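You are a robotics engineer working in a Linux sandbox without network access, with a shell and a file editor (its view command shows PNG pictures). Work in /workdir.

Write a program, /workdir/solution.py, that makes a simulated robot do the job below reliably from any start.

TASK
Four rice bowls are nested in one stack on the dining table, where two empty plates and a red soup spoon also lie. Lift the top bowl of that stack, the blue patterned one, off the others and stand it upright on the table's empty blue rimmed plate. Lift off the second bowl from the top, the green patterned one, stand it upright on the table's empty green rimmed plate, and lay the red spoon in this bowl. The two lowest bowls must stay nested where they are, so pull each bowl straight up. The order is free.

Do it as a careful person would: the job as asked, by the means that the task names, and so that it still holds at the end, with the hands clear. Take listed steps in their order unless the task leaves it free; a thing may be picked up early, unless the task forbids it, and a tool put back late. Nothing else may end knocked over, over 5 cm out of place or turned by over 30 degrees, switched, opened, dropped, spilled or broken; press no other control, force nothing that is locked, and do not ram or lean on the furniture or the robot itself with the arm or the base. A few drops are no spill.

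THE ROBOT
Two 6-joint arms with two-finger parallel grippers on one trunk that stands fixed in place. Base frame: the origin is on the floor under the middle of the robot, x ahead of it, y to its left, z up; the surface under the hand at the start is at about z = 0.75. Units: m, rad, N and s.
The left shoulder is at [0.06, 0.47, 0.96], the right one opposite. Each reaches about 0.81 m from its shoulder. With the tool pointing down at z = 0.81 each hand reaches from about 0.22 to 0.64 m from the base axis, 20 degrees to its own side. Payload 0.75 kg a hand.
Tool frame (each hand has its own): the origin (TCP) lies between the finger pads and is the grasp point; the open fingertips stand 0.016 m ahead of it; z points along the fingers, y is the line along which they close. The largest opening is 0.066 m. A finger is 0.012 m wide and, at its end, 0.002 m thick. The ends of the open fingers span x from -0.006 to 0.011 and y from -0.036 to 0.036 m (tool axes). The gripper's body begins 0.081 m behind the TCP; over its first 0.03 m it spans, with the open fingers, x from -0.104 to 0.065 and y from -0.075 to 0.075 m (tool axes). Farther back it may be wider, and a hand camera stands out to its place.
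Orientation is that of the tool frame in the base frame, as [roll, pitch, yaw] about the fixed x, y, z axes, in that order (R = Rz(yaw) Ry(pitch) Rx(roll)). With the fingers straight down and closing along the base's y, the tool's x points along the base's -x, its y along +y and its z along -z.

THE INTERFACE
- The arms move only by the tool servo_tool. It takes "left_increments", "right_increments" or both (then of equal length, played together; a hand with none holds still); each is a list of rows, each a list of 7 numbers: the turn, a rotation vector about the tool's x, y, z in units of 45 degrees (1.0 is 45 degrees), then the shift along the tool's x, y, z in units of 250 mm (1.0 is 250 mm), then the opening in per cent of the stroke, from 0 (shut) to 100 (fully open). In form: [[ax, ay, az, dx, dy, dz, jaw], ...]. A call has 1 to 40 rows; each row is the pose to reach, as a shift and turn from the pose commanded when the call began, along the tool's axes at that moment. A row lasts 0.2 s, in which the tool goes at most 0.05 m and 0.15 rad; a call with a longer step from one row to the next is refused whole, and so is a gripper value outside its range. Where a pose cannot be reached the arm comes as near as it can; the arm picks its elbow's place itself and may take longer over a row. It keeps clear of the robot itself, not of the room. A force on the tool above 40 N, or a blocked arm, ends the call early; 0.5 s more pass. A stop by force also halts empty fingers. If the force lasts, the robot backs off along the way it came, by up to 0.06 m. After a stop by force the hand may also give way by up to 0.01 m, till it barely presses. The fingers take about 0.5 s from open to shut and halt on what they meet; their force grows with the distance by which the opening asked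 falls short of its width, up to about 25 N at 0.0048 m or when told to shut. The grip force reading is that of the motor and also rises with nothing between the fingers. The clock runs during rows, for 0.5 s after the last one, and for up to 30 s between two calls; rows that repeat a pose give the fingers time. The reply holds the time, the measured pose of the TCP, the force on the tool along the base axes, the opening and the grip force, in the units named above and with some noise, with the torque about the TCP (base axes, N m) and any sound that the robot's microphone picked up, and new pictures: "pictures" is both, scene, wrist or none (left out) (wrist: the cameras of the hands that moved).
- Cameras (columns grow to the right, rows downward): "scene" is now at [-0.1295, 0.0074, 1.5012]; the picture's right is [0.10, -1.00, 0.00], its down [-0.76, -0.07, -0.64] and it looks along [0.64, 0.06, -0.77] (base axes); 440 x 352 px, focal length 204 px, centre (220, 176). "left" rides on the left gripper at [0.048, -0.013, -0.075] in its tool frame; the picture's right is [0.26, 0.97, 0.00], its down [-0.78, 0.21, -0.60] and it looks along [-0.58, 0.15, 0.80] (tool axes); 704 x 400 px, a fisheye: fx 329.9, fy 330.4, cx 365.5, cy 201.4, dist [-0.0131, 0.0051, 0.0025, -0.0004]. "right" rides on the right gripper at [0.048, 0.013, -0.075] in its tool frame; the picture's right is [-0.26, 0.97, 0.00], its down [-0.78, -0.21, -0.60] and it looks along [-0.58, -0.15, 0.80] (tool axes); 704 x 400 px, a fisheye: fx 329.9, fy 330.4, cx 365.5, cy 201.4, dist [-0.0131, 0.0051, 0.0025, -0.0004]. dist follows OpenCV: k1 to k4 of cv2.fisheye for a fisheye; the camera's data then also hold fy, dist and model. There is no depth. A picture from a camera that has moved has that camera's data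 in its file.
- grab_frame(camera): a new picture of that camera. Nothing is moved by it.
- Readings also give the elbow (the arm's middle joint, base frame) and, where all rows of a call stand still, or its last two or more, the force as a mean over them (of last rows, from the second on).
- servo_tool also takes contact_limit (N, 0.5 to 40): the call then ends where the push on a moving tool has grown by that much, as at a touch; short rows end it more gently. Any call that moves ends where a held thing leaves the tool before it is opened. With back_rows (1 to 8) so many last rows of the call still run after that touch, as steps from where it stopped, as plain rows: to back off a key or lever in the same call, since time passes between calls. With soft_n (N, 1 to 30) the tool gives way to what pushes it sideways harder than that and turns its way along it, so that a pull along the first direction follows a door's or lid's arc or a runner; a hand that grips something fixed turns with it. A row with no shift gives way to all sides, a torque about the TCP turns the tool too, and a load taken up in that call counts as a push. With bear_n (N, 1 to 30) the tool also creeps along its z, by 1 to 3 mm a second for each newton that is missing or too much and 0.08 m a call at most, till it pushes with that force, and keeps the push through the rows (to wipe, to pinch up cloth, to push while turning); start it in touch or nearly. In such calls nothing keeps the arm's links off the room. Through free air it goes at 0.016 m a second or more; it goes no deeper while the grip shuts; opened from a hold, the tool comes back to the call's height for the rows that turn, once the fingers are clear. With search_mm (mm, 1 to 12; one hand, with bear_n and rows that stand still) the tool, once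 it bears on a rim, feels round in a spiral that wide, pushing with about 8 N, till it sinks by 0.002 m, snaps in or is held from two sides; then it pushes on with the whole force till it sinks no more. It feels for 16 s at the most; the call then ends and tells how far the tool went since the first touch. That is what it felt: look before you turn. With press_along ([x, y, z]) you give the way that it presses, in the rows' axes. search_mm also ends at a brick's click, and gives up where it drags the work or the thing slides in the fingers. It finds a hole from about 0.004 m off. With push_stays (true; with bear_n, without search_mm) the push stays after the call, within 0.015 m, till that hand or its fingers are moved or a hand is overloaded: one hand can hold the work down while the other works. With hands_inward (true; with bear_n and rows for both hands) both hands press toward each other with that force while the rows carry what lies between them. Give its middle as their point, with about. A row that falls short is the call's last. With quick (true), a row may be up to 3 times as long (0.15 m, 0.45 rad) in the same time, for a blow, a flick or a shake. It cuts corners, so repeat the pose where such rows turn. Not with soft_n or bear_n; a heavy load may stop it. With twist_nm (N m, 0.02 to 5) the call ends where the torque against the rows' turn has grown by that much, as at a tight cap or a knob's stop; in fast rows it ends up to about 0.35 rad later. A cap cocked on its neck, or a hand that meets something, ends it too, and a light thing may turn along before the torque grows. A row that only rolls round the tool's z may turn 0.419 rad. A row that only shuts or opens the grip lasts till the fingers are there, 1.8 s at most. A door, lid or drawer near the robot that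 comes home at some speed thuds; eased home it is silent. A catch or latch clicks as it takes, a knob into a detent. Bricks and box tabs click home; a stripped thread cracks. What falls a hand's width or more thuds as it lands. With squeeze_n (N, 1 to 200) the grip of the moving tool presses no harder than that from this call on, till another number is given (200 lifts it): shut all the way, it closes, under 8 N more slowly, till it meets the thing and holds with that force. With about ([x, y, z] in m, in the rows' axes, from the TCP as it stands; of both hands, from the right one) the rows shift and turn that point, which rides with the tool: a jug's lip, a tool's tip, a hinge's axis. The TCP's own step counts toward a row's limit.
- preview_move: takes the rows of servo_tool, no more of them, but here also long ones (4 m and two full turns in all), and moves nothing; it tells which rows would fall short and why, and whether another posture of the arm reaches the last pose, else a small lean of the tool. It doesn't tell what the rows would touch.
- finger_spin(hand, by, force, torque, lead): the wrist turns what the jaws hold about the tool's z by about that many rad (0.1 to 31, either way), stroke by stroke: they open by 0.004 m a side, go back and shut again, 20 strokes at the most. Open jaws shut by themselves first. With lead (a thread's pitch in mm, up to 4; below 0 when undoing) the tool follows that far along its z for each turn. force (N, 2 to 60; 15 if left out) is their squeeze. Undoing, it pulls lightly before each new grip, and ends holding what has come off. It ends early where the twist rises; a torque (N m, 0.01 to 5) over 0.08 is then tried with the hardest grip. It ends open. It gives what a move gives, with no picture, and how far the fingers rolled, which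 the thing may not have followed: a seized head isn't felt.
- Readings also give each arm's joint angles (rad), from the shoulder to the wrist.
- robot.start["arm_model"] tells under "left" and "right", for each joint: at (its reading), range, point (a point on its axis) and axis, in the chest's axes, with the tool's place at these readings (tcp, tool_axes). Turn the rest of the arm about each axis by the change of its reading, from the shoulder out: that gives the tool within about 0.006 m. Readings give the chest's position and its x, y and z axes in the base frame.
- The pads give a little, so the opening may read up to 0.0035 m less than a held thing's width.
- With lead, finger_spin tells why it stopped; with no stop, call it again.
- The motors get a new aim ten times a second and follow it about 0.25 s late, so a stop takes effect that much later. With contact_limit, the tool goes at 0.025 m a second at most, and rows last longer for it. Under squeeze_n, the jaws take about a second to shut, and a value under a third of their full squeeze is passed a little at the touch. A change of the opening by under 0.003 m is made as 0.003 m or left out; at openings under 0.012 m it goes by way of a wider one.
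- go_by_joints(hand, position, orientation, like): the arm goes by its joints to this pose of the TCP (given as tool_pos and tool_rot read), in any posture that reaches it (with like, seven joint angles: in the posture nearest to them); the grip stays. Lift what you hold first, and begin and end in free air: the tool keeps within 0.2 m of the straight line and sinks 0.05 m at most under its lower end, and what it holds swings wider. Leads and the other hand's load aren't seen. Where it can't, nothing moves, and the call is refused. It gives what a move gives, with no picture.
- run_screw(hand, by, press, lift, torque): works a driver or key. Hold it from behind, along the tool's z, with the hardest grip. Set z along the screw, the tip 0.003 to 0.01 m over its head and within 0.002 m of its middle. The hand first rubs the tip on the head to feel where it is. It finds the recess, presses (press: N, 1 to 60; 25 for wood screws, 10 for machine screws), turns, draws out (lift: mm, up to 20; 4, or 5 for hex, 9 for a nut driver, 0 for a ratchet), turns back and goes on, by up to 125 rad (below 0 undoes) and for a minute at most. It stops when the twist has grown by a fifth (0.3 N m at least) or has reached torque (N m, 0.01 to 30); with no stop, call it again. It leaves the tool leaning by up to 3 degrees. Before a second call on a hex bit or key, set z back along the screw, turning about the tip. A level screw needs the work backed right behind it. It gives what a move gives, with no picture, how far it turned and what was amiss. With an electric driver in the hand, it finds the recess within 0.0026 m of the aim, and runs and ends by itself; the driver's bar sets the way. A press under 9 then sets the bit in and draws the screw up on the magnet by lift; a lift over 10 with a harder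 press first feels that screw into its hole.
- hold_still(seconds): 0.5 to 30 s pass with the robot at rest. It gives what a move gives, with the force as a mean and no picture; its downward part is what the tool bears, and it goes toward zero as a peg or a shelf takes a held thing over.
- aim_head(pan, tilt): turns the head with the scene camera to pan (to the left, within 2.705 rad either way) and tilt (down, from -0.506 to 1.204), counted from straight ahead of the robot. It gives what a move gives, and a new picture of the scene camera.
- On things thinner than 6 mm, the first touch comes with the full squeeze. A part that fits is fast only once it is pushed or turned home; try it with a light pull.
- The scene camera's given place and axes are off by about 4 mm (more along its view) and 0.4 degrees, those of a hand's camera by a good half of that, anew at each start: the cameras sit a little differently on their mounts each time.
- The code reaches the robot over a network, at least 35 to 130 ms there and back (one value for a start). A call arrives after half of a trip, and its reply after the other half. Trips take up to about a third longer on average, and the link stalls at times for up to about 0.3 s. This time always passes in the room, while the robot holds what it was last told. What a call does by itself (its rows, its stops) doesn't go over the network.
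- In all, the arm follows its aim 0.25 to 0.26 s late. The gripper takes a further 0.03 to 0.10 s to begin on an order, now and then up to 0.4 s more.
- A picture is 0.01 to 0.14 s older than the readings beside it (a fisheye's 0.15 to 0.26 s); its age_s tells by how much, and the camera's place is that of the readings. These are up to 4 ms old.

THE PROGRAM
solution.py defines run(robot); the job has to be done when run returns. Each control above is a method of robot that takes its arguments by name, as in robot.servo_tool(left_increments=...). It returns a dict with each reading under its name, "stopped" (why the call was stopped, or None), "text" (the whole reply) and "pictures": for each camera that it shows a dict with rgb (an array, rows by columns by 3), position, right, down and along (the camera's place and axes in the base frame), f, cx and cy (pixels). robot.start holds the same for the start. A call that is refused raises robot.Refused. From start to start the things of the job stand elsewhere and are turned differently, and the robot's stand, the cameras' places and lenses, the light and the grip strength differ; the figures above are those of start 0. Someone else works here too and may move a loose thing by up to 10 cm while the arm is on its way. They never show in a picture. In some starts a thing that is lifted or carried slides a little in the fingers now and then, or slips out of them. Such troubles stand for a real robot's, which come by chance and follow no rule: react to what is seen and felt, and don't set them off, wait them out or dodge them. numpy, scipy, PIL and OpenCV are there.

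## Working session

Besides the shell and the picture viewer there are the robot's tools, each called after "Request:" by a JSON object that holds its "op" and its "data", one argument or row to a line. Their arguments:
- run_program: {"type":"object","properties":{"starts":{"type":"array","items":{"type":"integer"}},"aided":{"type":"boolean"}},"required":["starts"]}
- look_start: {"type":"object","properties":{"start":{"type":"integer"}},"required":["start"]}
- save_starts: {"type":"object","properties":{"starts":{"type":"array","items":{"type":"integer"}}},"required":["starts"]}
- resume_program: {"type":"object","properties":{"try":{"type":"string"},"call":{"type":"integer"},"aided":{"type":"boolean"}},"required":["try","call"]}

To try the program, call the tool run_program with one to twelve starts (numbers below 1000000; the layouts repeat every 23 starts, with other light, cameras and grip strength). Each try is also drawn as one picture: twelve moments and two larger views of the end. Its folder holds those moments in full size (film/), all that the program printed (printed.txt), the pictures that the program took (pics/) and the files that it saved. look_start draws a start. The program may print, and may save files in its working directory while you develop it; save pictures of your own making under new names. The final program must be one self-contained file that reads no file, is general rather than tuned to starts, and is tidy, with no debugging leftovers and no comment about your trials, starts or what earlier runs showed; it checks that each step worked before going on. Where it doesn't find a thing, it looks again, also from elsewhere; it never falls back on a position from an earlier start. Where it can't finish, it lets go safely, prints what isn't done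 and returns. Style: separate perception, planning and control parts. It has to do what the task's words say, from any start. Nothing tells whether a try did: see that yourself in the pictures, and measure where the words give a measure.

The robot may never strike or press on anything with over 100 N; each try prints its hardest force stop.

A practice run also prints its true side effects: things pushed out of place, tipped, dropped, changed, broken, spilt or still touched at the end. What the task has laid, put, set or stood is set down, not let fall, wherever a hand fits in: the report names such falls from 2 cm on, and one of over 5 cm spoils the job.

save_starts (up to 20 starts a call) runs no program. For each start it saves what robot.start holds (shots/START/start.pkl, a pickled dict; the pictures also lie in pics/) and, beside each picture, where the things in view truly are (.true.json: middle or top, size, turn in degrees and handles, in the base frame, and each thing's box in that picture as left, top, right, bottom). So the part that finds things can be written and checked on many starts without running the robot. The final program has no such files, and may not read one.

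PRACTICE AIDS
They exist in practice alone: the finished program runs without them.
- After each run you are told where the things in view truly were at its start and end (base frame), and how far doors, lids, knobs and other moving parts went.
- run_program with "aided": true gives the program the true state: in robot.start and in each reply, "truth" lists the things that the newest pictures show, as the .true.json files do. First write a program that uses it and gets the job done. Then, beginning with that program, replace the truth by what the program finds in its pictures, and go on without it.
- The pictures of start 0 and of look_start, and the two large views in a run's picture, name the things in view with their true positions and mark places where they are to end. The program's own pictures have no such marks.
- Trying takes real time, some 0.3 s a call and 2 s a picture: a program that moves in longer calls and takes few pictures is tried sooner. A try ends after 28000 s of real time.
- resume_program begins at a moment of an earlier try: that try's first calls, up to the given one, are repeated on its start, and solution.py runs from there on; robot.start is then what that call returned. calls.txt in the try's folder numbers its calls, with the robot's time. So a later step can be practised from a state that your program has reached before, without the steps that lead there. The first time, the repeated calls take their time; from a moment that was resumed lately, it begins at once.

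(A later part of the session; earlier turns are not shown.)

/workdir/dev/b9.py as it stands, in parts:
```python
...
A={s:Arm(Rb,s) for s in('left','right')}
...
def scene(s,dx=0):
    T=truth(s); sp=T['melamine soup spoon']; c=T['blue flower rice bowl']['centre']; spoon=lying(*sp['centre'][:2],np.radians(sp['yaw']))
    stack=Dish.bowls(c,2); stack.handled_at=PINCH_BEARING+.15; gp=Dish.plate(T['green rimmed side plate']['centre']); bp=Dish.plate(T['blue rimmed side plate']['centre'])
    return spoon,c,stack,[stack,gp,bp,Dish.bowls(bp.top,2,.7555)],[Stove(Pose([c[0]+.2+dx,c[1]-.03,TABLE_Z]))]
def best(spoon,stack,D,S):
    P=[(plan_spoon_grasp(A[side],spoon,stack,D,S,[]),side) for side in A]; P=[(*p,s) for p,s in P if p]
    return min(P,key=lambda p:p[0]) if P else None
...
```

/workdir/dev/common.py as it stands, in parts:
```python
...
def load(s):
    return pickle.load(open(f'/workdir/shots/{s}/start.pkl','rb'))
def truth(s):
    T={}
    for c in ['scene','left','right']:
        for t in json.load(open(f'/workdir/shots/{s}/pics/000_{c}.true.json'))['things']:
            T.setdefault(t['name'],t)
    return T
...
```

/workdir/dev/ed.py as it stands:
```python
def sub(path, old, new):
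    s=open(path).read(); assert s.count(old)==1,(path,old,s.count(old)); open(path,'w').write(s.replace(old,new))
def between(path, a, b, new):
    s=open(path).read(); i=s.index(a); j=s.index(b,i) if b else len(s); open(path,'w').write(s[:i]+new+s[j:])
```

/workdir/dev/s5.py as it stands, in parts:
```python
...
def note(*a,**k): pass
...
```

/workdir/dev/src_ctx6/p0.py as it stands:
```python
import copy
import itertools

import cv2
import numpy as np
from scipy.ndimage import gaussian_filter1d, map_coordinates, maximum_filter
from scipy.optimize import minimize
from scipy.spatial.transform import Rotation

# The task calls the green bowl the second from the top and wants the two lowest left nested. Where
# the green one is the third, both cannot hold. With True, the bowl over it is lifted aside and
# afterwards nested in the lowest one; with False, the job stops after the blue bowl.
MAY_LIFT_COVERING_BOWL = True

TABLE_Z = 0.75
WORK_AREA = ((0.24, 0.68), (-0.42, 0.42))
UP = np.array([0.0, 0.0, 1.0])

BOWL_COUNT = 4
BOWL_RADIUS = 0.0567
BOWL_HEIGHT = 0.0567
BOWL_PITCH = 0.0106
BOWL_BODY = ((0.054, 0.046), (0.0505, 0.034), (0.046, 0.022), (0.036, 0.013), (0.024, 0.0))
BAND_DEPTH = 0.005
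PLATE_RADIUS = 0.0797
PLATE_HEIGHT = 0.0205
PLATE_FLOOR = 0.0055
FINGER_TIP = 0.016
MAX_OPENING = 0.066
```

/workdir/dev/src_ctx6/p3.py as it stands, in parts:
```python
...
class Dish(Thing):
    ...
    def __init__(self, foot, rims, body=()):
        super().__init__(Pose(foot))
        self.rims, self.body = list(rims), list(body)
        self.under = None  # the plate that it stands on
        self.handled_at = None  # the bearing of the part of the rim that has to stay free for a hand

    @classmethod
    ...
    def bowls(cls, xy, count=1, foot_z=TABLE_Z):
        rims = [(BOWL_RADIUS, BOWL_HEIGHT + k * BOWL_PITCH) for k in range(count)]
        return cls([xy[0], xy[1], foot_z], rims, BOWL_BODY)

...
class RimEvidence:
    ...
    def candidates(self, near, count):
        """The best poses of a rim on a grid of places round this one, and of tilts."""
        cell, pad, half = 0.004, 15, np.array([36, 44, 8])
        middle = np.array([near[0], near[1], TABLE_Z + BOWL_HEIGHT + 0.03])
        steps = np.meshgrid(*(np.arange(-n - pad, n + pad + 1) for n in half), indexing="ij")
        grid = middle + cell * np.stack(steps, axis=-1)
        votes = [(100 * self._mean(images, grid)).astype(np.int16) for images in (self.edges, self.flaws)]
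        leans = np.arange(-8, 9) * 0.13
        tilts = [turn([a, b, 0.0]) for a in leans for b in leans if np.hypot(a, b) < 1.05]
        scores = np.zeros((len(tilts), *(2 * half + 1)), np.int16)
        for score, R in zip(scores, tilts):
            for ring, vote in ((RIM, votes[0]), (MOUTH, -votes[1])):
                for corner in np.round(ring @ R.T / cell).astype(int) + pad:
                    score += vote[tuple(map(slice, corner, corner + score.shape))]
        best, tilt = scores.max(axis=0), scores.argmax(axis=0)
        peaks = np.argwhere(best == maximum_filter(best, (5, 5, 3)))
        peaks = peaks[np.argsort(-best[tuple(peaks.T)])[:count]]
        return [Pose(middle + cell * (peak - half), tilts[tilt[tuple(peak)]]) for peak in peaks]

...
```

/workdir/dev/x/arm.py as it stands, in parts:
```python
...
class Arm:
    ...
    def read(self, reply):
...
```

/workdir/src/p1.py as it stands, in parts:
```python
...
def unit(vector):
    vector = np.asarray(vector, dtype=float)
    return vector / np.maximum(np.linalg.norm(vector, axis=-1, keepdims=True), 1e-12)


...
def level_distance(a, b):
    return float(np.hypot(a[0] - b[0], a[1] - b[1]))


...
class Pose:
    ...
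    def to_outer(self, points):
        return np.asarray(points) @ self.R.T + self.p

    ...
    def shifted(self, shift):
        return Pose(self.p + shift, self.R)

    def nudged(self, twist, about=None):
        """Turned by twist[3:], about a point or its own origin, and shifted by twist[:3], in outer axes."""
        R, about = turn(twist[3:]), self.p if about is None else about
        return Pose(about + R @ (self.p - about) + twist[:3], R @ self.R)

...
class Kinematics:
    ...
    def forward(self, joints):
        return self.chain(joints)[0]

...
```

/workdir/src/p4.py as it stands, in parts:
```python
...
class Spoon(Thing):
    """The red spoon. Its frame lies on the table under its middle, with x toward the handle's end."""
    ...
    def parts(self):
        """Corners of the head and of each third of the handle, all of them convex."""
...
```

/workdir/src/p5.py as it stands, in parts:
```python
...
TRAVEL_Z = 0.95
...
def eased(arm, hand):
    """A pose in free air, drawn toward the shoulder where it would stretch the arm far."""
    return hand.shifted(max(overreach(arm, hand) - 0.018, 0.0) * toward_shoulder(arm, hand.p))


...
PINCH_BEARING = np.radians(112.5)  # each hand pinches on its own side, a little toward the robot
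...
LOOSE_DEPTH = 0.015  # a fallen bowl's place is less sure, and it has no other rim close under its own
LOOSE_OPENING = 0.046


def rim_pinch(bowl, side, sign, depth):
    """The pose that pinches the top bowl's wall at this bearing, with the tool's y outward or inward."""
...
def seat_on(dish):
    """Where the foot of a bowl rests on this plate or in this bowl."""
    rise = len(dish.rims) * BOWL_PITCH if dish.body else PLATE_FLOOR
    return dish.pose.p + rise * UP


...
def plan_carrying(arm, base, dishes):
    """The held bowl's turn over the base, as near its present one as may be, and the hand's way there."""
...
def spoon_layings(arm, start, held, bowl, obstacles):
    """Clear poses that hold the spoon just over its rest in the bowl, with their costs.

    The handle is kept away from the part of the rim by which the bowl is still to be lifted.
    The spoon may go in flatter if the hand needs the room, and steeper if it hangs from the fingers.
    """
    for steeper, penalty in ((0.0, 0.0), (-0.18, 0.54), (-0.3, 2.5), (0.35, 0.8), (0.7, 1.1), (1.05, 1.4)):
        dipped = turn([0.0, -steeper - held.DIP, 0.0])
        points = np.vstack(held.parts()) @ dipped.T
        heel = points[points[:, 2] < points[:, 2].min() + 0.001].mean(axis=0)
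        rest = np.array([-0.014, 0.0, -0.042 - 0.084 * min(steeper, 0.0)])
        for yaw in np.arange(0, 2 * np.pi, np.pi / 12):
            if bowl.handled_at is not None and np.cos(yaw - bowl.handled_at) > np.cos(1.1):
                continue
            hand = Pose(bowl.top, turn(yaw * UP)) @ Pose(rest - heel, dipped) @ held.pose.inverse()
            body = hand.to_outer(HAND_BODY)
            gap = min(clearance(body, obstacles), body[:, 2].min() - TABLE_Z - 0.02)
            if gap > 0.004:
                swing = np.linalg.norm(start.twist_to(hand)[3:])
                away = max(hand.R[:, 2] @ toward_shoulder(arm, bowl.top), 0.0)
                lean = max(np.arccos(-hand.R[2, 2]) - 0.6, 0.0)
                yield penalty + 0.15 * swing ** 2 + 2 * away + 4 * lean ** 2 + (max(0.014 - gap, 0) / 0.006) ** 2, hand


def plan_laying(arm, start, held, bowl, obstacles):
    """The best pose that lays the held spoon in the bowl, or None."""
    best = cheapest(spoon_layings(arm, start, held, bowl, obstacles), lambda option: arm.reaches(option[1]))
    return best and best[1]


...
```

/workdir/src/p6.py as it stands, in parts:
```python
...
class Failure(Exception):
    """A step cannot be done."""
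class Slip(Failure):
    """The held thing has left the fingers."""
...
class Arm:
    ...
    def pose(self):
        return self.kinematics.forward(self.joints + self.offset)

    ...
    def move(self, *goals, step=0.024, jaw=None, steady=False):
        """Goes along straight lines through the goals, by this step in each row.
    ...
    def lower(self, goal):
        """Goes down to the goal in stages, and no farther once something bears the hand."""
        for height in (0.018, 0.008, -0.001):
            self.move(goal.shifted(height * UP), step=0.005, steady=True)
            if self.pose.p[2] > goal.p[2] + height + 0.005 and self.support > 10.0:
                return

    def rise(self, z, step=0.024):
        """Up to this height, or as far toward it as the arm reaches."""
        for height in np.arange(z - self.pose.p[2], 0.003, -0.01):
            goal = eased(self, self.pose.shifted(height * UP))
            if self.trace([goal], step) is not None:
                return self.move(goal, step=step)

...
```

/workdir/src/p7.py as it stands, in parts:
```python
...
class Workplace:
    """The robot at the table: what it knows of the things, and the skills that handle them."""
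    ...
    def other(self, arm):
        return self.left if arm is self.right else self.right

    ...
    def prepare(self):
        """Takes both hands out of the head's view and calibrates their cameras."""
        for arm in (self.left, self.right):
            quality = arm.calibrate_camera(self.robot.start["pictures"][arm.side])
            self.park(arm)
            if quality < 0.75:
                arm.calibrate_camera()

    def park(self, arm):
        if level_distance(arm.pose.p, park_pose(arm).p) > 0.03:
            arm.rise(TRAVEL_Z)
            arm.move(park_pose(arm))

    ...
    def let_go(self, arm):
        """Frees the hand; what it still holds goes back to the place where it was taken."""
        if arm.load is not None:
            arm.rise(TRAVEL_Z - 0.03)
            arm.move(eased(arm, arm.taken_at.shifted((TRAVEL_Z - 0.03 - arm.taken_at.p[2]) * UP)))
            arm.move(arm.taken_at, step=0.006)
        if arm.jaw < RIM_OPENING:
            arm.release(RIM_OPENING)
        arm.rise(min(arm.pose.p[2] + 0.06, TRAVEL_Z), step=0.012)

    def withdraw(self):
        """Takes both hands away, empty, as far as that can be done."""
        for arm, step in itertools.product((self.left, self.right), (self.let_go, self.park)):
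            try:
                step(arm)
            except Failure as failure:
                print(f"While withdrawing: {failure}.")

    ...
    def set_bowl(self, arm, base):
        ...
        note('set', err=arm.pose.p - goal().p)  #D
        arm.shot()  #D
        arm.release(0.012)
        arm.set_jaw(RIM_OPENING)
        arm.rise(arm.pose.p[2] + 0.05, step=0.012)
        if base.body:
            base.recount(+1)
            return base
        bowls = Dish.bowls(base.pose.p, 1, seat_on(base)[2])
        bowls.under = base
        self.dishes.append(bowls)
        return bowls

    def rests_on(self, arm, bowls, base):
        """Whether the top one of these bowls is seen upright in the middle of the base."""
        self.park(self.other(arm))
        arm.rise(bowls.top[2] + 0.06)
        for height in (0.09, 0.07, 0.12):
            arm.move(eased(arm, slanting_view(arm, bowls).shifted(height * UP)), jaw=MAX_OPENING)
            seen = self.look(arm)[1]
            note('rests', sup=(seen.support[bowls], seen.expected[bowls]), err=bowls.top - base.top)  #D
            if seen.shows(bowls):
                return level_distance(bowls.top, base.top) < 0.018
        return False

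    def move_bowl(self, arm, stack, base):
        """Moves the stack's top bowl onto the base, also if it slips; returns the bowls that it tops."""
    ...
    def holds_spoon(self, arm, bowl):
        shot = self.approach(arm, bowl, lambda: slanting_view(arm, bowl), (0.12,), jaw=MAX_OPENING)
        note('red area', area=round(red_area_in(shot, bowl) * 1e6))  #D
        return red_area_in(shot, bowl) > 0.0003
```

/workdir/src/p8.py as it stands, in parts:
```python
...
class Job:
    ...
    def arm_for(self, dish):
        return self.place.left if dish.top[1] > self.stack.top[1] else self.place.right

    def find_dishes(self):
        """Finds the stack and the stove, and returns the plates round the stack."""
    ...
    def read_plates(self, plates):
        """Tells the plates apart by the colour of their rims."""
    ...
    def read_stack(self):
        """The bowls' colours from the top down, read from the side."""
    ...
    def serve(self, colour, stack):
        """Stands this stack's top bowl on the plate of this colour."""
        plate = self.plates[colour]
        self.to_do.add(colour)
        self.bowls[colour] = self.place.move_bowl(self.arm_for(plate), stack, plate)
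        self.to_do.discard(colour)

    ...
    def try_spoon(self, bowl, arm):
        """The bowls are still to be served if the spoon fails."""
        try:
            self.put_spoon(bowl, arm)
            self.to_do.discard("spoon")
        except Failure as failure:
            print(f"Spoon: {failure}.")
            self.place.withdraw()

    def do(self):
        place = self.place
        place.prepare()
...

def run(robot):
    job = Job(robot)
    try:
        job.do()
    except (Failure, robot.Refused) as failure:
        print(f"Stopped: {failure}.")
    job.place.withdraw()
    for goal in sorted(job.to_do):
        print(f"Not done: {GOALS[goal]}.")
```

```bash
cd /workdir && cp -r src dev/src_ctx8 && python3 - <<'E'
exec(open('dev/ed.py').read())
sub('src/p5.py','''                lean = max(np.arccos(-hand.R[2, 2]) - 0.6, 0.0)
                yield penalty + 0.15 * swing ** 2 + 2 * away + 4 * lean ** 2 + (max(0.014 - gap, 0) / 0.006) ** 2, hand
''','''                lean = max(np.arccos(-hand.R[2, 2]) - 0.6, 0.0)
                blind = max((hand @ arm.seat).R[2, 2] + 0.45, 0.0)  # the camera looks past the bowl
                tight = max(0.014 - gap, 0.0) / 0.006
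                yield penalty + 0.15 * swing ** 2 + 2 * away + 4 * lean ** 2 + 8 * blind + tight ** 2, hand
''')
sub('src/p7.py','''        if arm.load is not None:
            arm.rise(TRAVEL_Z - 0.03)
            arm.move(eased(arm, arm.taken_at.shifted((TRAVEL_Z - 0.03 - arm.taken_at.p[2]) * UP)))
            arm.move(arm.taken_at, step=0.006)
''','''        if arm.load is not None:
            rest = arm.taken_at
            if isinstance(arm.load, Spoon):  # it may hang lower than it did
                corners = (rest @ arm.load.pose).to_outer(np.vstack(arm.load.parts()))
                rest = rest.shifted(max(TABLE_Z - corners[:, 2].min(), 0.0) * UP)
            with contextlib.suppress(Slip):
                arm.rise(TRAVEL_Z - 0.03)
                arm.move(eased(arm, rest.shifted((TRAVEL_Z - 0.03 - rest.p[2]) * UP)))
                with contextlib.suppress(Blocked):
                    arm.lower(rest)
''')
sub('src/p0.py','import copy\n','import contextlib\nimport copy\n')
sub('src/p8.py','''            print(f"Spoon: {failure}.")
            self.place.withdraw()
''','''            print(f"Spoon: {failure}.")
            for each in (self.place.left, self.place.right):
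                self.place.let_go(each)
                self.place.park(each)
''')
E
cat > dev/b17.py <<'E'
from b9 import *
for s in range(23):
    spoon,c,stack,D,S=scene(s)
    b=best(spoon,stack,D,S)
    if not b: print(s,'NONE'); continue
    cost,h,held,side=b; arm=A[side]
    out=[]
    for sw in (0,-1.4,-1.0,-.5,.5,1.0,1.4):
        m=Spoon(held.pose.nudged([0,0,0,0,sw,0],about=[.004,0,.009]))
        p=plan_laying(arm,h,m,stack,D+S)
        out.append('--' if p is None else '%2.0f/%3.0f/%.2f'%(np.degrees(np.arccos(-p.R[2,2])),np.degrees(np.arcsin((p@m.pose).R[2,0])),-(p@arm.seat).R[2,2]))
    print(s,side[0],*out,sep='  ')
E
cd dev && OMP_NUM_THREADS=1 python3 b17.py
```

```text
0  l  28/ 11/0.43  44/ 22/0.95  22/ 22/0.92  11/ 22/0.68  49/  5/0.08  --  --
1  l  17/ 22/0.66  34/ 62/0.96  52/ 22/0.88  27/ 22/0.88  29/ 11/0.42  48/  5/0.09  --
2  l  40/ 11/0.24  30/ 22/0.98   7/ 22/0.86  22/ 22/0.53  --  --  --
3  l  17/ 22/0.93  --  57/  5/0.92  35/ 11/0.98  12/ 22/0.66  21/ 42/0.54  24/ 62/0.50
4  l  29/ 11/0.42  41/ 22/0.98  19/ 22/0.94  10/ 22/0.68  50/  5/0.06  --  --
5  r  13/ 22/0.66  50/  5/0.96  34/ 11/0.99  16/ 22/0.93  21/ 42/0.54  10/ 82/0.69  33/ 82/0.36
6  l  16/ 22/0.93  --  56/  5/0.92  35/ 11/0.98  13/ 22/0.65  21/ 42/0.54  24/ 62/0.50
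7  r  11/ 22/0.72  --  44/ 11/0.93  26/ 22/0.92  15/ 42/0.62  22/ 62/0.52  25/ 82/0.48
8  l  34/ 11/0.33  36/ 22/0.98  13/ 22/0.90  16/ 22/0.61  56/  5/-0.04  --  --
9  l  40/ 11/0.24  30/ 22/0.98   7/ 22/0.86  22/ 22/0.53  --  --  --
10  l  16/ 22/0.93  --  56/  5/0.93  34/ 11/0.99  13/ 22/0.65  21/ 42/0.54  24/ 62/0.50
11  l  12/ 22/0.89  --  51/  5/0.94  40/ 22/0.97  18/ 22/0.58  26/ 42/0.46  29/ 62/0.42
12  l  29/ 11/0.43  41/ 22/0.98  18/ 22/0.94  10/ 22/0.68  50/  5/0.06  --  --
13  l  11/ 22/0.71  --  43/ 11/0.94  26/ 22/0.93  15/ 42/0.62  22/ 62/0.52  25/ 82/0.48
14  r  51/ 11/0.04  22/ 22/0.90  44/ 62/0.16  34/ 22/0.34  --  --  --
15  l  34/ 11/0.34  25/ 82/0.49  27/ 62/0.45  16/ 22/0.61  56/  5/-0.03  --  --
16  l  28/ 11/0.42  42/ 22/0.97  19/ 22/0.93  11/ 22/0.68  50/  5/0.06  --  --
17  l  34/ 11/0.33  36/ 22/0.98  14/ 22/0.90  16/ 22/0.60  56/  5/-0.04  --  --
18  r  11/ 22/0.89  --  51/  5/0.95  39/ 22/0.98  18/ 22/0.58  27/ 42/0.45   9/ 82/0.69
19  r  45/ 11/0.20  28/ 22/0.98  12/ 22/0.84  28/ 22/0.49  --  --  --
20  l  16/ 22/0.65  --  40/ 11/0.92  24/ 22/0.89  20/ 42/0.55  27/ 62/0.45  29/ 82/0.41
21  l  13/ 22/0.84  --  49/  5/0.92  38/ 22/0.95  22/ 22/0.52  10/ 62/0.69  12/ 82/0.66
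22  r  39/ 22/0.98  --  --  50/  5/0.95  11/ 22/0.88  19/ 22/0.56  22/ 42/0.53
```

```bash
cd /workdir/dev && cat x/e11.py && cat t7.py && OMP_NUM_THREADS=1 python3 t7.py 2>&1 | tail -45; cat > b18.py <<'E'
from common import *
for s in range(23):
    T=truth(s); c=np.array(T['blue flower rice bowl']['centre']); g=np.array(T['green rimmed side plate']['centre']); b=np.array(T['blue rimmed side plate']['centre'])
    print(s,np.round(c[:2],3),np.round((b-c)[:2],3),np.round((g-c)[:2],3))
    if s>3: break
print({k:(v['centre'],v.get('size')) for k,v in truth(0).items()})
E
python3 b18.py
```

```text
_set_bowl = Workplace.set_bowl
def set_bowl(self, arm, base):
    at, self.drop = getattr(self, "drop", None), None
    if at is None: return _set_bowl(self, arm, base)
    held = arm.load.pose; start = (arm.pose @ held).p
    path = plan_carrying(arm, base, self.dishes)[1]
    k = min(range(len(path)), key=lambda i: abs(level_distance((path[i] @ held).p, start) - at))
    goal = path[k].shifted(unit((path[-1].p - path[0].p) * [1, 1, 0]) * (at - level_distance((path[k] @ held).p, start)))
    arm.move(path[0], *path[:max(k, 1)], goal)
    note('drop', at=(arm.pose @ held).p, off=round(at * 1000))
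    arm.release(0.012)
    raise Slip("test")
Workplace.set_bowl = set_bowl
def do(self):
    place = self.place; place.prepare(); self.read_plates(self.find_dishes())
    rng = np.random.default_rng(int(1e4 * abs(place.robot.start["left_tool_pos"][0])))
    for k in range(4):
        plate = self.plates["blue" if k % 2 == 0 else "green"]; arm = self.arm_for(plate)
        place.drop = rng.choice([rng.uniform(0.025, 0.045), rng.uniform(0.075, 0.1)])
        bowl = place.move_bowl(arm, self.stack, plate)
        if k < 3: place.move_bowl(arm, bowl, self.stack)
    self.to_do.clear()
Job.do = do
from common import *
import sys,os
np.set_printoptions(precision=3,suppress=True)
tot=0;rows=[]
for d in sorted(glob.glob('/workdir/runs/0*/log.pkl')):
    run=d.split('/')[-2].replace('start','')
    if int(run[:3])<20: continue
    try: L=pickle.load(open(d,'rb'))
    except Exception: continue
    last=None; sets=0
    for i,(n,k,r) in enumerate(L):
        if n=='note' and k[0]=='rests': sets+=1
        if n=='note' and k[0] in('shut','loose shut','spoon shut'):
            last=k[0]; j=i
            while L[j][0]=='note': j-=1
            g=L[j][2]
        if n=='note' and k[0]=='carry': tot+=1
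        if n=='servo_tool' and r.get('stopped') and 'left the tool' in r['stopped'] and last!='spoon shut':
            side=list(k)[0].split('_')[0]
            dp=np.array(r[side+'_tool_pos'])-g[side+'_tool_pos']
            out='LOST'
            for n2,k2,r2 in L[i:]:
                if n2=='note' and k2[0]=='fallen':
                    out='tilt %2d %s at %s'%(r2['tilt'],'nested' if r2['nested'] else '',np.round((r2['p']-g[side+'_tool_pos'])*1e3).astype(int)); break
            rows.append((last,sets,np.hypot(*dp[:2]),'%-7s %s mv%d %s row %s/%d d %3.0f dz %3.0f  %s'%(run,last[:5],sets,side[0],r['stopped'].split()[3],len(list(k.values())[0]),np.hypot(*dp[:2])*1e3,dp[2]*1e3,out)))
for r in sorted(rows): print(r[3])
print(tot,len(rows))
030_23  loose mv2 l row 5/21 d   6 dz  34  tilt 53  at [ 14   1 -42]
030_23  loose mv2 l row 4/21 d   7 dz  33  tilt 56  at [ 23 -38 -48]
039_65  loose mv3 r row 8/12 d  63 dz  28  LOST
038_38  shut mv0 r row 4/17 d   2 dz  74  tilt  1 nested at [15 42 -8]
036_59  shut mv0 r row 5/17 d   2 dz  81  tilt  1 nested at [23 50 -4]
024_9   shut mv0 r row 4/17 d   2 dz  65  LOST
034_18  shut mv0 r row 7/7 d   2 dz  21  tilt  8 nested at [15 50 -7]
027_33  shut mv0 r row 4/16 d   3 dz  72  LOST
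027_30  shut mv0 r row 5/13 d   4 dz  70  LOST
030_29  shut mv0 r row 6/16 d  39 dz  66  tilt 51  at [19 63  5]
038_58  shut mv0 r row 10/17 d 102 dz  59  tilt 52  at [  83 -131  -43]
033_18  shut mv0 r row 12/17 d 117 dz  48  tilt  3  at [  -3 -107  -33]
022_5   shut mv0 r row 4/5 d 160 dz 130  LOST
031_29  shut mv0 r row 7/7 d 174 dz 132  tilt  1  at [  43 -137  -33]
037_47  shut mv1 r row 4/13 d   2 dz  78  tilt  1 nested at [17 61 -1]
037_47  shut mv1 r row 4/13 d   2 dz  76  tilt  1 nested at [14 58  1]
038_39  shut mv1 r row 5/13 d   2 dz  78  tilt  2 nested at [11 45 -4]
039_74  shut mv1 r row 4/13 d   3 dz  74  tilt  3 nested at [ 18  57 -11]
038_38  shut mv1 r row 6/13 d   4 dz  82  tilt 49  at [19 50 -5]
030_29  shut mv1 r row 7/13 d  50 dz  81  LOST
034_18  shut mv1 r row 10/13 d 102 dz  73  LOST
039_70  shut mv1 r row 11/14 d 116 dz  73  LOST
033_18  shut mv1 r row 5/7 d 157 dz  24  tilt  1 nested at [  14 -100   -9]
035_66  shut mv1 r row 7/7 d 161 dz   7  tilt  2 nested at [ 23 -99  -8]
039_67  shut mv1 r row 14/14 d 165 dz  69  tilt  1 nested at [  19 -114  -14]
033_12  shut mv2 l row 4/16 d   1 dz  76  tilt  1 nested at [  4 -37 -11]
031_29  shut mv2 l row 6/7 d   2 dz  18  tilt  1 nested at [ 21 -48  -6]
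032_20  shut mv2 l row 4/15 d   7 dz  71  tilt  8 nested at [ 19 -30  -8]
039_67  shut mv2 l row 6/16 d  28 dz  74  tilt 50  at [ 16 -58   9]
039_42  shut mv2 l row 8/16 d  61 dz  77  tilt  8  at [-20  32  -7]
035_55  shut mv3 r row 4/14 d   2 dz  72  tilt  0 nested at [23 40 -6]
035_55  shut mv3 r row 5/14 d   9 dz  80  tilt  0 nested at [22 40 -6]
038_44  shut mv3 r row 5/14 d  18 dz  75  tilt 32  at [18 58  8]
039_65  shut mv3 r row 12/14 d 141 dz  66  tilt 47  at [-32 126  -1]
035_55  shut mv3 r row 14/15 d 167 dz  68  LOST
335 35
0 [0.4 0. ] [-0.  -0.2] [-0.   0.2]
1 [0.5 0.1] [-0.  -0.2] [-0.   0.2]
2 [0.4 0. ] [-0.  -0.2] [-0.   0.2]
3 [0.4 0. ] [-0.  -0.2] [-0.   0.2]
4 [0.4 0. ] [ 0.  -0.2] [-0.   0.2]
{'blue flower rice bowl': ([0.42, 0.01, 0.81], [0.114, 0.114, 0.057]), 'blue rimmed side plate': ([0.415, -0.155, 0.761], [0.16, 0.16, 0.021]), 'green flower rice bowl': ([0.42, 0.01, 0.789], [0.114, 0.114, 0.057]), 'green rimmed side plate': ([0.415, 0.18, 0.761], [0.16, 0.16, 0.021]), 'melamine soup spoon': ([0.571, 0.14, 0.763], [0.105, 0.028, 0.025]), 'red blessing rice bowl': ([0.42, 0.01, 0.8], [0.114, 0.114, 0.057]), 'brown blessing rice bowl': ([0.42, 0.01, 0.779], [0.114, 0.114, 0.057]), 'china soup spoon': ([0.428, -0.26, 0.763], [0.105, 0.028, 0.025]), 'gas can lock lever': ([0.607, -0.082, 0.803], None), 'cassette stove knob': ([0.609, -0.14, 0.79], None), 'red lacquer chopstick': ([0.47, 0.296, 0.753], [0.22, 0.006, 0.006]), 'green sauce dish': ([0.55, -0.29, 0.76], [0.08, 0.069, 0.02]), 'clay hot pot': ([0.75, 0.02, 0.89], [0.27, 0.19, 0.075])}
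```

```bash
cd /workdir/runs && ls 039_start70 039_start70/film; python3 - <<'E'
from PIL import Image
import glob
ims=[]
for r in ['030_start29','034_start18','035_start55','039_start42','039_start70','039_start65']:
    f=sorted(glob.glob(f'/workdir/runs/{r}/film/*'))
    print(r,[x.split('/')[-1] for x in f][-3:],Image.open(f[-1]).size)
    ims.append(Image.open(f[-1]).convert('RGB'))
w,h=ims[0].size; s=520/w; W,H=int(w*s),int(h*s)
o=Image.new('RGB',(3*W,2*H))
for i,m in enumerate(ims): o.paste(m.resize((W,H)),(i%3*W,i//3*H))
o.save('/workdir/dev/v.png')
E
```

```text
039_start70:
calls.txt
film
film.png
log.pkl
pics
printed.txt
solution.py

039_start70/film:
00_0s.png
01_14s.png
02_28s.png
03_45s.png
04_62s.png
05_83s.png
06_98s.png
07_118s.png
08_144s.png
09_174s.png
10_196s.png
11_224s.png
030_start29 ['09_161s.png', '10_180s.png', '11_209s.png'] (640, 400)
034_start18 ['09_188s.png', '10_225s.png', '11_254s.png'] (640, 400)
035_start55 ['09_285s.png', '10_360s.png', '11_427s.png'] (640, 400)
039_start42 ['09_249s.png', '10_291s.png', '11_313s.png'] (640, 400)
039_start70 ['09_174s.png', '10_196s.png', '11_224s.png'] (640, 400)
039_start65 ['09_269s.png', '10_323s.png', '11_400s.png'] (640, 400)
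```

View /workdir/dev/v.png

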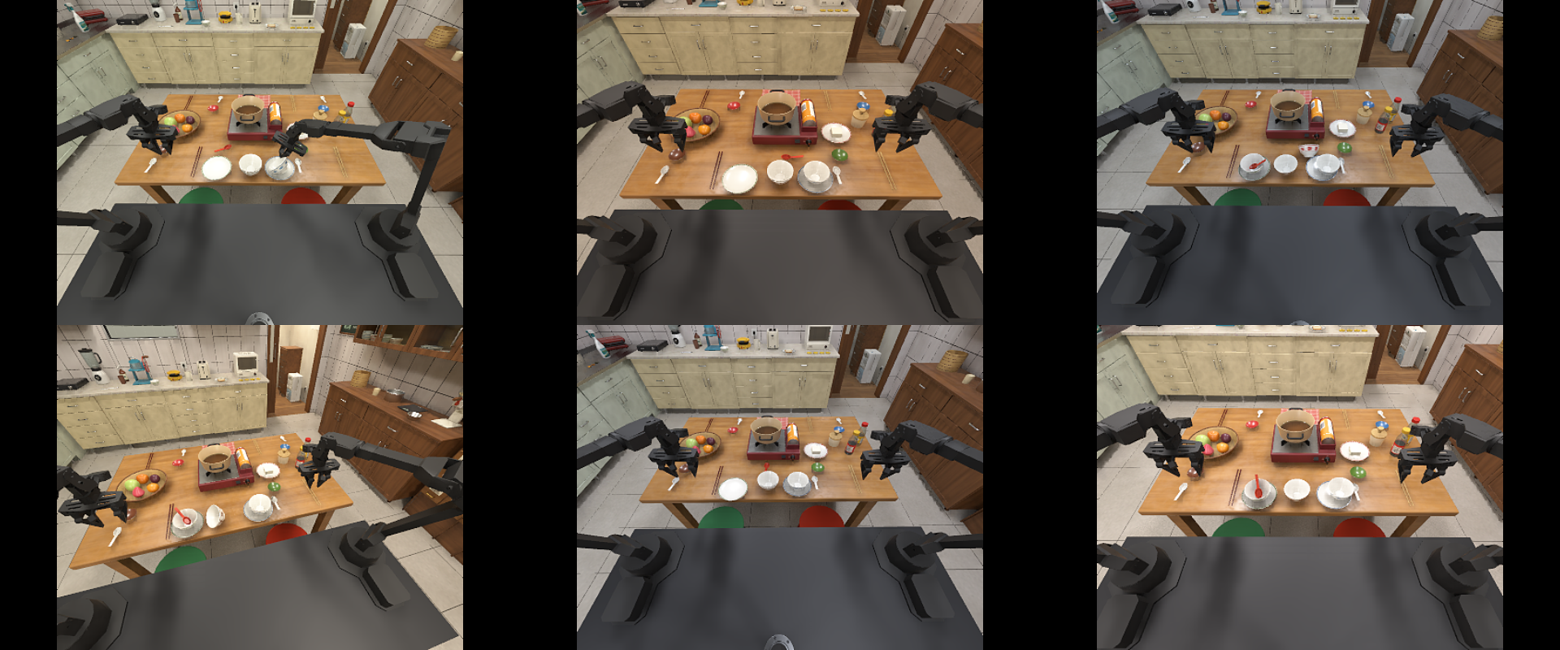

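```bash
cd /workdir && python3 - <<'E'
exec(open('dev/ed.py').read())
sub('src/p3.py','''        self.under = None  # the plate that it stands on
''','''        self.under = None  # the plate that it stands on
        self.beside = None  # the stack close to which a bowl is to stand on this plate
''')
sub('src/p5.py','''    rise = len(dish.rims) * BOWL_PITCH if dish.body else PLATE_FLOOR
    return dish.pose.p + rise * UP
''','''    seat = dish.pose.p + (len(dish.rims) * BOWL_PITCH if dish.body else PLATE_FLOOR) * UP
    if dish.beside is None:
        return seat
    way = dish.beside.pose.p - dish.pose.p
    return seat + np.clip(np.linalg.norm(way) - 2 * BOWL_RADIUS - NARROW_GAP, 0.0, PLATE_ROOM) * unit(way)
''')
sub('src/p5.py','''LOOSE_OPENING = 0.046
''','''LOOSE_OPENING = 0.046
NARROW_GAP = 0.02  # between two rims; a bowl's foot cannot drop through it
PLATE_ROOM = 0.03  # how far from a plate's middle a bowl still stands level
''')
sub('src/p7.py','''Dish.bowls(base.pose.p, 1, seat_on(base)[2])''','''Dish.bowls(seat_on(base), 1, seat_on(base)[2])''')
sub('src/p7.py','''"""Whether the top one of these bowls is seen upright in the middle of the base."""''','''"""Whether the top one of these bowls is seen upright in its place on the base."""''')
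sub('src/p7.py','''return level_distance(bowls.top, base.top) < 0.018''','''return level_distance(bowls.top, seat_on(base)) < 0.018''')
sub('src/p3.py','''np.array([36, 44, 8])
        middle = np.array([near[0], near[1], TABLE_Z + BOWL_HEIGHT + 0.03])''','''np.array([36, 44, 10])
        middle = np.array([near[0], near[1], TABLE_Z + BOWL_HEIGHT + 0.038])''')
between('src/p8.py','    def do(self):','\n\ndef run(robot):','''    def serve_green(self):
        """Lays the spoon in the green bowl, where it is open to both hands, and stands that on its plate."""
        server = self.arm_for(self.plates["green"])
        self.stack.handled_at = (PINCH_BEARING + 0.15) * server.sign
        self.try_spoon(self.stack, self.place.other(server))
        self.serve("green", self.stack)
        if not self.place.holds_spoon(server, self.bowls["green"]):
            self.to_do.add("spoon")
            self.try_spoon(self.bowls["green"], server)

    def serve_past_cover(self):
        """Serves both bowls; the one between them waits in the blue one, close beside the stack."""
        place, plate = self.place, self.plates["blue"]
        holder = self.arm_for(plate)
        plate.beside = self.stack
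        self.serve("blue", self.stack)
        self.to_do.add("cover")
        place.move_bowl(holder, self.stack, self.bowls["blue"])
        self.serve_green()
        place.move_bowl(holder, self.bowls["blue"], self.stack)
        self.to_do.discard("cover")
        plate.beside = None
        self.serve("blue", self.bowls["blue"])

    def do(self):
        self.place.prepare()
        self.read_plates(self.find_dishes())
        colours = self.read_stack()
        order = "from the top the bowls are " + ", ".join(colours)
        if colours[0] != "blue":
            raise Failure(order + ": the blue one is not on top")
        if colours[2] == "green" and MAY_LIFT_COVERING_BOWL:
            print(f"Note: {order}; the {colours[1]} one is lifted aside and then nested in the lowest one.")
            self.serve_past_cover()
            return
        self.serve("blue", self.stack)
        if colours[1] != "green":
            raise Failure(order + ": the green one is among the two lowest, which must stay nested")
        self.serve_green()
''')
E
cat > dev/x/e13.py <<'E'

_set_bowl = Workplace.set_bowl
def set_bowl(self, arm, base):
    at, self.drop = getattr(self, "drop", None), None
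    if at is None: return _set_bowl(self, arm, base)
    held = arm.load.pose; start = (arm.pose @ held).p
    path = plan_carrying(arm, base, self.dishes)[1]
    total = level_distance((path[-1] @ held).p, start); at = total / 2 + at
    real = arm.robot
    class Wrap:
        Refused = real.Refused
        def servo_tool(s, **k):
            (key, rows), = k.items(); R = arm.kinematics.forward(arm.aim).R
            d = np.array([np.hypot(*(R @ np.array(r[3:6]))[:2]) * 0.25 for r in rows])
            n = int(np.argmax(d > at - 0.012)); rows = [list(r) for r in rows[:n + 1]]
            a, b = np.array(rows[n - 1]), np.array(rows[n]); f = (at - 0.012 - d[n - 1]) / (d[n] - d[n - 1])
            rows[n] = list(a + f * (b - a))
            for j in (1, 2):
                r = a + (f + 0.8 * j) * (b - a); r[6] = 14.0; rows.append([float(v) for v in r])
            reply = dict(real.servo_tool(**{key: [[float(v) for v in r] for r in rows]})); reply["stopped"] = reply["stopped"] or "test"
            return reply
    arm.robot = Wrap()
    try: arm.move(path[0], *path)
    except (Blocked, Slip): pass
    finally: arm.robot = real
    note('drop', off=round(at * 1000), total=round(total * 1000))
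    print('drop at', round(at * 1000), 'of', round(total * 1000))
    arm.load = None; arm.jaw = 0.01
    raise Slip("test")
Workplace.set_bowl = set_bowl
def do(self):
    place = self.place; place.prepare(); self.read_plates(self.find_dishes())
    rng = np.random.default_rng(int(1e4 * abs(place.robot.start["left_tool_pos"][0])))
    plate = self.plates["blue"]; arm = self.arm_for(plate); plate.beside = self.stack
    self.serve("blue", self.stack)
    for k in range(2):
        place.drop = rng.uniform(-0.015, 0.015)
        place.move_bowl(arm, self.stack, self.bowls["blue"])
        place.drop = rng.uniform(-0.015, 0.015)
        place.move_bowl(arm, self.bowls["blue"], self.stack)
    plate.beside = None
    self.serve("blue", self.bowls["blue"])
    self.to_do.clear()
Job.do = do
E
dev/mk.sh dev/x/e13.py
```

```text
2031 solution.py
```

Request:
{"op": "run_program", "data": {
  "starts": [0,1,2,3],
  "aided": true
}}

```text
start 0: the program ran to its end; ended at 370 s after 212 calls; force stops 0; side effects: guest bowl red tipped; guest bowl red was pushed out of place; guest bowl red was to be left alone; picture: runs/040_start0/film.png
truly, at the start (base frame, m): blue flower rice bowl middle [0.42, 0.01, 0.81], turned 90.0 degrees; blue rimmed side plate middle [0.415, -0.155, 0.761], turned 90.0 degrees; green flower rice bowl middle [0.42, 0.01, 0.789], turned 90.0 degrees; green rimmed side plate middle [0.415, 0.18, 0.761], turned 90.0 degrees; melamine soup spoon middle [0.571, 0.14, 0.763], turned -90.0 degrees; red blessing rice bowl middle [0.42, 0.01, 0.8], turned 90.0 degrees; brown blessing rice bowl middle [0.42, 0.01, 0.779], turned 90.0 degrees; china soup spoon middle [0.428, -0.26, 0.763], turned -180.0 degrees; gas can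 lock lever middle [0.607, -0.082, 0.803], slid to 0.0 (shut 0.0, open 0.025); cassette stove knob middle [0.609, -0.14, 0.79], turned to 0.0 degrees (shut 0.0, open 160.0); red lacquer chopstick middle [0.47, 0.296, 0.753], turned -180.0 degrees; red lacquer chopstick middle [0.47, 0.31, 0.753], turned -180.0 degrees; green sauce dish middle [0.55, -0.29, 0.76], turned 90.0 degrees; clay hot pot middle [0.75, 0.02, 0.89], turned -180.0 degrees
truly, at the end (base frame, m): blue flower rice bowl middle [0.423, -0.16, 0.784], turned 101.0 degrees; blue rimmed side plate middle [0.415, -0.155, 0.761], turned 90.0 degrees; green flower rice bowl middle [0.418, 0.003, 0.789], turned 90.0 degrees; green rimmed side plate middle [0.415, 0.18, 0.761], turned 90.0 degrees; melamine soup spoon middle [0.571, 0.14, 0.763], turned -90.0 degrees; red blessing rice bowl middle [0.198, -0.095, 0.082], turned 166.0 degrees; brown blessing rice bowl middle [0.418, 0.003, 0.779], turned 90.0 degrees; china soup spoon middle [0.428, -0.26, 0.763], turned -180.0 degrees; red lacquer chopstick middle [0.47, 0.31, 0.753], turned -180.0 degrees; red lacquer chopstick middle [0.47, 0.296, 0.753], turned -180.0 degrees; bamboo chopstick middle [0.47, -0.49, 0.753], turned -180.0 degrees; bamboo chopstick middle [0.47, -0.504, 0.753], turned -180.0 degrees; china soup spoon middle [0.428, 0.54, 0.763], turned -180.0 degrees; green sauce dish middle [0.55, -0.29, 0.76], turned 90.0 degrees; brown sauce dish middle [0.55, 0.51, 0.76], turned 90.0 degrees; cassette stove knob middle [0.609, -0.14, 0.79], turned to 0.0 degrees (shut 0.0, open 160.0)
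truly, parts that move: gas can lock lever slides from 0 (shut) to 25 (open) mm: 0 at the start, 0 to 0 on the way, 0 at the end; cassette stove knob turns from 0 (shut) to 160 (open) degrees: 0 at the start, 0 to 0 on the way, 0 at the end
drop at 67 of 135
Trouble: test; the bowl is looked for and taken again.
drop at 76 of 141
Trouble: test; the bowl is looked for and taken again.
drop at 90 of 158
Trouble: test; the bowl is looked for and taken again.
Stopped: the bowl that slipped is not found or not got hold of.
Not done: the green bowl upright on the green rimmed plate.
Not done: the red spoon in the green bowl.

start 1: the program ran to its end; ended at 411 s after 255 calls; force stops 0; side effects: guest bowl blue tipped; guest bowl red was to be left alone; picture: runs/040_start1/film.png
truly, at the start (base frame, m): blue flower rice bowl middle [0.47, 0.06, 0.81], turned 90.0 degrees; blue rimmed side plate middle [0.465, -0.105, 0.761], turned 90.0 degrees; green flower rice bowl middle [0.47, 0.06, 0.789], turned 90.0 degrees; green rimmed side plate middle [0.441, 0.248, 0.761], turned 89.0 degrees; melamine soup spoon middle [0.594, 0.074, 0.763], turned 174.0 degrees; red blessing rice bowl middle [0.47, 0.06, 0.8], turned 90.0 degrees; brown blessing rice bowl middle [0.47, 0.06, 0.779], turned 90.0 degrees; red lacquer chopstick middle [0.52, 0.346, 0.753], turned -180.0 degrees; red lacquer chopstick middle [0.52, 0.36, 0.753], turned -180.0 degrees; china soup spoon middle [0.478, -0.21, 0.763], turned -180.0 degrees; gas can lock lever middle [0.657, -0.032, 0.803], slid to 0.0 (shut 0.0, open 0.025); china soup spoon middle [0.478, 0.59, 0.763], turned -180.0 degrees; brown sauce dish middle [0.6, 0.56, 0.76], turned 90.0 degrees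; clay hot pot middle [0.8, 0.07, 0.89], turned 180.0 degrees
truly, at the end (base frame, m): blue flower rice bowl middle [0.466, -0.087, 0.792], turned 97.0 degrees; blue rimmed side plate middle [0.465, -0.105, 0.761], turned 90.0 degrees; green flower rice bowl middle [0.468, 0.056, 0.789], turned 89.0 degrees; green rimmed side plate middle [0.441, 0.248, 0.761], turned 89.0 degrees; melamine soup spoon middle [0.594, 0.074, 0.763], turned 174.0 degrees; red blessing rice bowl middle [0.468, 0.056, 0.8], turned -2.0 degrees; brown blessing rice bowl middle [0.468, 0.056, 0.779], turned 89.0 degrees; red lacquer chopstick middle [0.52, 0.346, 0.753], turned -180.0 degrees; red lacquer chopstick middle [0.52, 0.36, 0.753], turned -180.0 degrees; bamboo chopstick middle [0.52, -0.44, 0.753], turned -180.0 degrees; bamboo chopstick middle [0.52, -0.454, 0.753], turned -180.0 degrees; china soup spoon middle [0.478, -0.21, 0.763], turned -180.0 degrees; china soup spoon middle [0.478, 0.59, 0.763], turned -180.0 degrees; green sauce dish middle [0.6, -0.24, 0.76], turned 90.0 degrees
truly, parts that move: gas can lock lever slides from 0 (shut) to 25 (open) mm: 0 at the start, 0 to 0 on the way, 0 at the end; cassette stove knob turns from 0 (shut) to 160 (open) degrees: 0 at the start, 0 to 0 on the way, 0 at the end
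drop at 68 of 132
Trouble: test; the bowl is looked for and taken again.
drop at 81 of 134
Trouble: test; the bowl is looked for and taken again.
drop at 61 of 137
Trouble: test; the bowl is looked for and taken again.
drop at 64 of 150
Trouble: test; the bowl is looked for and taken again.
Stopped: the hand does not get over the dish.
Not done: the blue bowl upright on the blue rimmed plate.
Not done: the green bowl upright on the green rimmed plate.
Not done: the red spoon in the green bowl.

start 2: the program ran to its end; ended at 439 s after 257 calls; force stops 0; side effects: guest bowl blue tipped; guest bowl red tipped; guest bowl red was to be left alone; picture: runs/040_start2/film.png
truly, at the start (base frame, m): blue flower rice bowl middle [0.42, 0.01, 0.81], turned 90.0 degrees; blue rimmed side plate middle [0.415, -0.155, 0.761], turned 90.0 degrees; green flower rice bowl middle [0.42, 0.01, 0.789], turned 90.0 degrees; green rimmed side plate middle [0.415, 0.18, 0.761], turned 90.0 degrees; melamine soup spoon middle [0.542, 0.058, 0.763], turned -87.0 degrees; red blessing rice bowl middle [0.42, 0.01, 0.8], turned 90.0 degrees; brown blessing rice bowl middle [0.42, 0.01, 0.779], turned 90.0 degrees; red lacquer chopstick middle [0.47, 0.296, 0.753], turned -180.0 degrees; red lacquer chopstick middle [0.47, 0.31, 0.753], turned -180.0 degrees; china soup spoon middle [0.428, -0.26, 0.763], turned -180.0 degrees; gas can lock lever middle [0.607, -0.082, 0.803], slid to 0.0 (shut 0.0, open 0.025); cassette stove knob middle [0.609, -0.14, 0.79], turned to 0.0 degrees (shut 0.0, open 160.0); green sauce dish middle [0.55, -0.29, 0.76], turned 90.0 degrees; clay hot pot middle [0.75, 0.02, 0.89], turned 180.0 degrees; china soup spoon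 middle [0.428, 0.54, 0.763], turned -180.0 degrees; brown sauce dish middle [0.55, 0.51, 0.76], turned 90.0 degrees
truly, at the end (base frame, m): blue flower rice bowl middle [0.383, -0.186, 0.794], turned 37.0 degrees; blue rimmed side plate middle [0.411, -0.155, 0.761], turned 91.0 degrees; green flower rice bowl middle [0.401, 0.015, 0.79], turned 133.0 degrees; green rimmed side plate middle [0.415, 0.18, 0.761], turned 90.0 degrees; melamine soup spoon middle [0.542, 0.058, 0.763], turned -87.0 degrees; red blessing rice bowl middle [0.397, -0.098, 0.802], turned 164.0 degrees; brown blessing rice bowl middle [0.401, 0.014, 0.779], turned 133.0 degrees; china soup spoon middle [0.428, -0.26, 0.763], turned -180.0 degrees; red lacquer chopstick middle [0.47, 0.31, 0.753], turned -180.0 degrees; red lacquer chopstick middle [0.47, 0.296, 0.753], turned -180.0 degrees; bamboo chopstick middle [0.47, -0.49, 0.753], turned -180.0 degrees; bamboo chopstick middle [0.47, -0.504, 0.753], turned -180.0 degrees; china soup spoon middle [0.428, 0.54, 0.763], turned -180.0 degrees; green sauce dish middle [0.55, -0.29, 0.76], turned 90.0 degrees; brown sauce dish middle [0.55, 0.51, 0.76], turned 90.0 degrees
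truly, parts that move: gas can lock lever slides from 0 (shut) to 25 (open) mm: 0 at the start, 0 to 0 on the way, 0 at the end; cassette stove knob turns from 0 (shut) to 160 (open) degrees: 0 at the start, 0 to 0 on the way, 0 at the end
drop at 80 of 132
Trouble: test; the bowl is looked for and taken again.
drop at 87 of 146
Trouble: test; the bowl is looked for and taken again.
Trouble: the fingers missed the bowl's wall; the bowl is looked for and taken again.
drop at 76 of 152
Trouble: test; the bowl is looked for and taken again.
Stopped: the bowl that slipped is not found or not got hold of.
Not done: the green bowl upright on the green rimmed plate.
Not done: the red spoon in the green bowl.

start 3: the program ran to its end; ended at 488 s after 284 calls; force stops 0; side effects: guest bowl red tipped; picture: runs/040_start3/film.png
truly, at the start (base frame, m): blue flower rice bowl middle [0.37, 0.01, 0.81], turned 90.0 degrees; blue rimmed side plate middle [0.365, -0.155, 0.761], turned 90.0 degrees; green flower rice bowl middle [0.37, 0.01, 0.789], turned 90.0 degrees; green rimmed side plate middle [0.355, 0.196, 0.761], turned 87.0 degrees; melamine soup spoon middle [0.511, 0.11, 0.763], turned 106.0 degrees; red blessing rice bowl middle [0.37, 0.01, 0.8], turned 90.0 degrees; brown blessing rice bowl middle [0.37, 0.01, 0.779], turned 90.0 degrees; china soup spoon middle [0.378, -0.26, 0.763], turned -180.0 degrees; gas can lock lever middle [0.557, -0.082, 0.803], slid to 0.0 (shut 0.0, open 0.025); cassette stove knob middle [0.559, -0.14, 0.79], turned to 0.0 degrees (shut 0.0, open 160.0); green sauce dish middle [0.5, -0.29, 0.76], turned 90.0 degrees; red lacquer chopstick middle [0.42, 0.296, 0.753], turned -180.0 degrees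; red lacquer chopstick middle [0.42, 0.31, 0.753], turned -180.0 degrees; stove gas cartridge middle [0.705, -0.142, 0.855], turned -90.0 degrees; clay hot pot middle [0.7, 0.02, 0.89], turned 180.0 degrees
truly, at the end (base frame, m): blue flower rice bowl middle [0.361, -0.163, 0.784], turned 89.0 degrees; blue rimmed side plate middle [0.363, -0.163, 0.761], turned 92.0 degrees; green flower rice bowl middle [0.404, 0.063, 0.789], turned 95.0 degrees; green rimmed side plate middle [0.355, 0.196, 0.761], turned 87.0 degrees; melamine soup spoon middle [0.511, 0.11, 0.763], turned 106.0 degrees; red blessing rice bowl middle [0.305, 0.034, 0.786], turned 154.0 degrees; brown blessing rice bowl middle [0.404, 0.063, 0.779], turned 95.0 degrees; china soup spoon middle [0.378, -0.26, 0.763], turned -180.0 degrees; red lacquer chopstick middle [0.42, 0.31, 0.753], turned -180.0 degrees; red lacquer chopstick middle [0.42, 0.296, 0.753], turned -180.0 degrees; bamboo chopstick middle [0.42, -0.49, 0.753], turned -180.0 degrees; bamboo chopstick middle [0.42, -0.504, 0.753], turned -180.0 degrees; green sauce dish middle [0.5, -0.29, 0.76], turned 90.0 degrees; china soup spoon middle [0.378, 0.54, 0.763], turned -180.0 degrees; brown sauce dish middle [0.5, 0.51, 0.76], turned 90.0 degrees; soy sauce cap middle [0.65, -0.52, 0.905], turned 110.0 degrees
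truly, parts that move: gas can lock lever slides from 0 (shut) to 25 (open) mm: 0 at the start, 0 to 0 on the way, 0 at the end; cassette stove knob turns from 0 (shut) to 160 (open) degrees: 0 at the start, 0 to 0 on the way, 0 at the end
drop at 79 of 134
Trouble: test; the bowl is looked for and taken again.
drop at 84 of 148
Trouble: test; the bowl is looked for and taken again.
drop at 107 of 214
Trouble: test; the bowl is looked for and taken again.
drop at 107 of 226
Trouble: test; the bowl is looked for and taken again.
```

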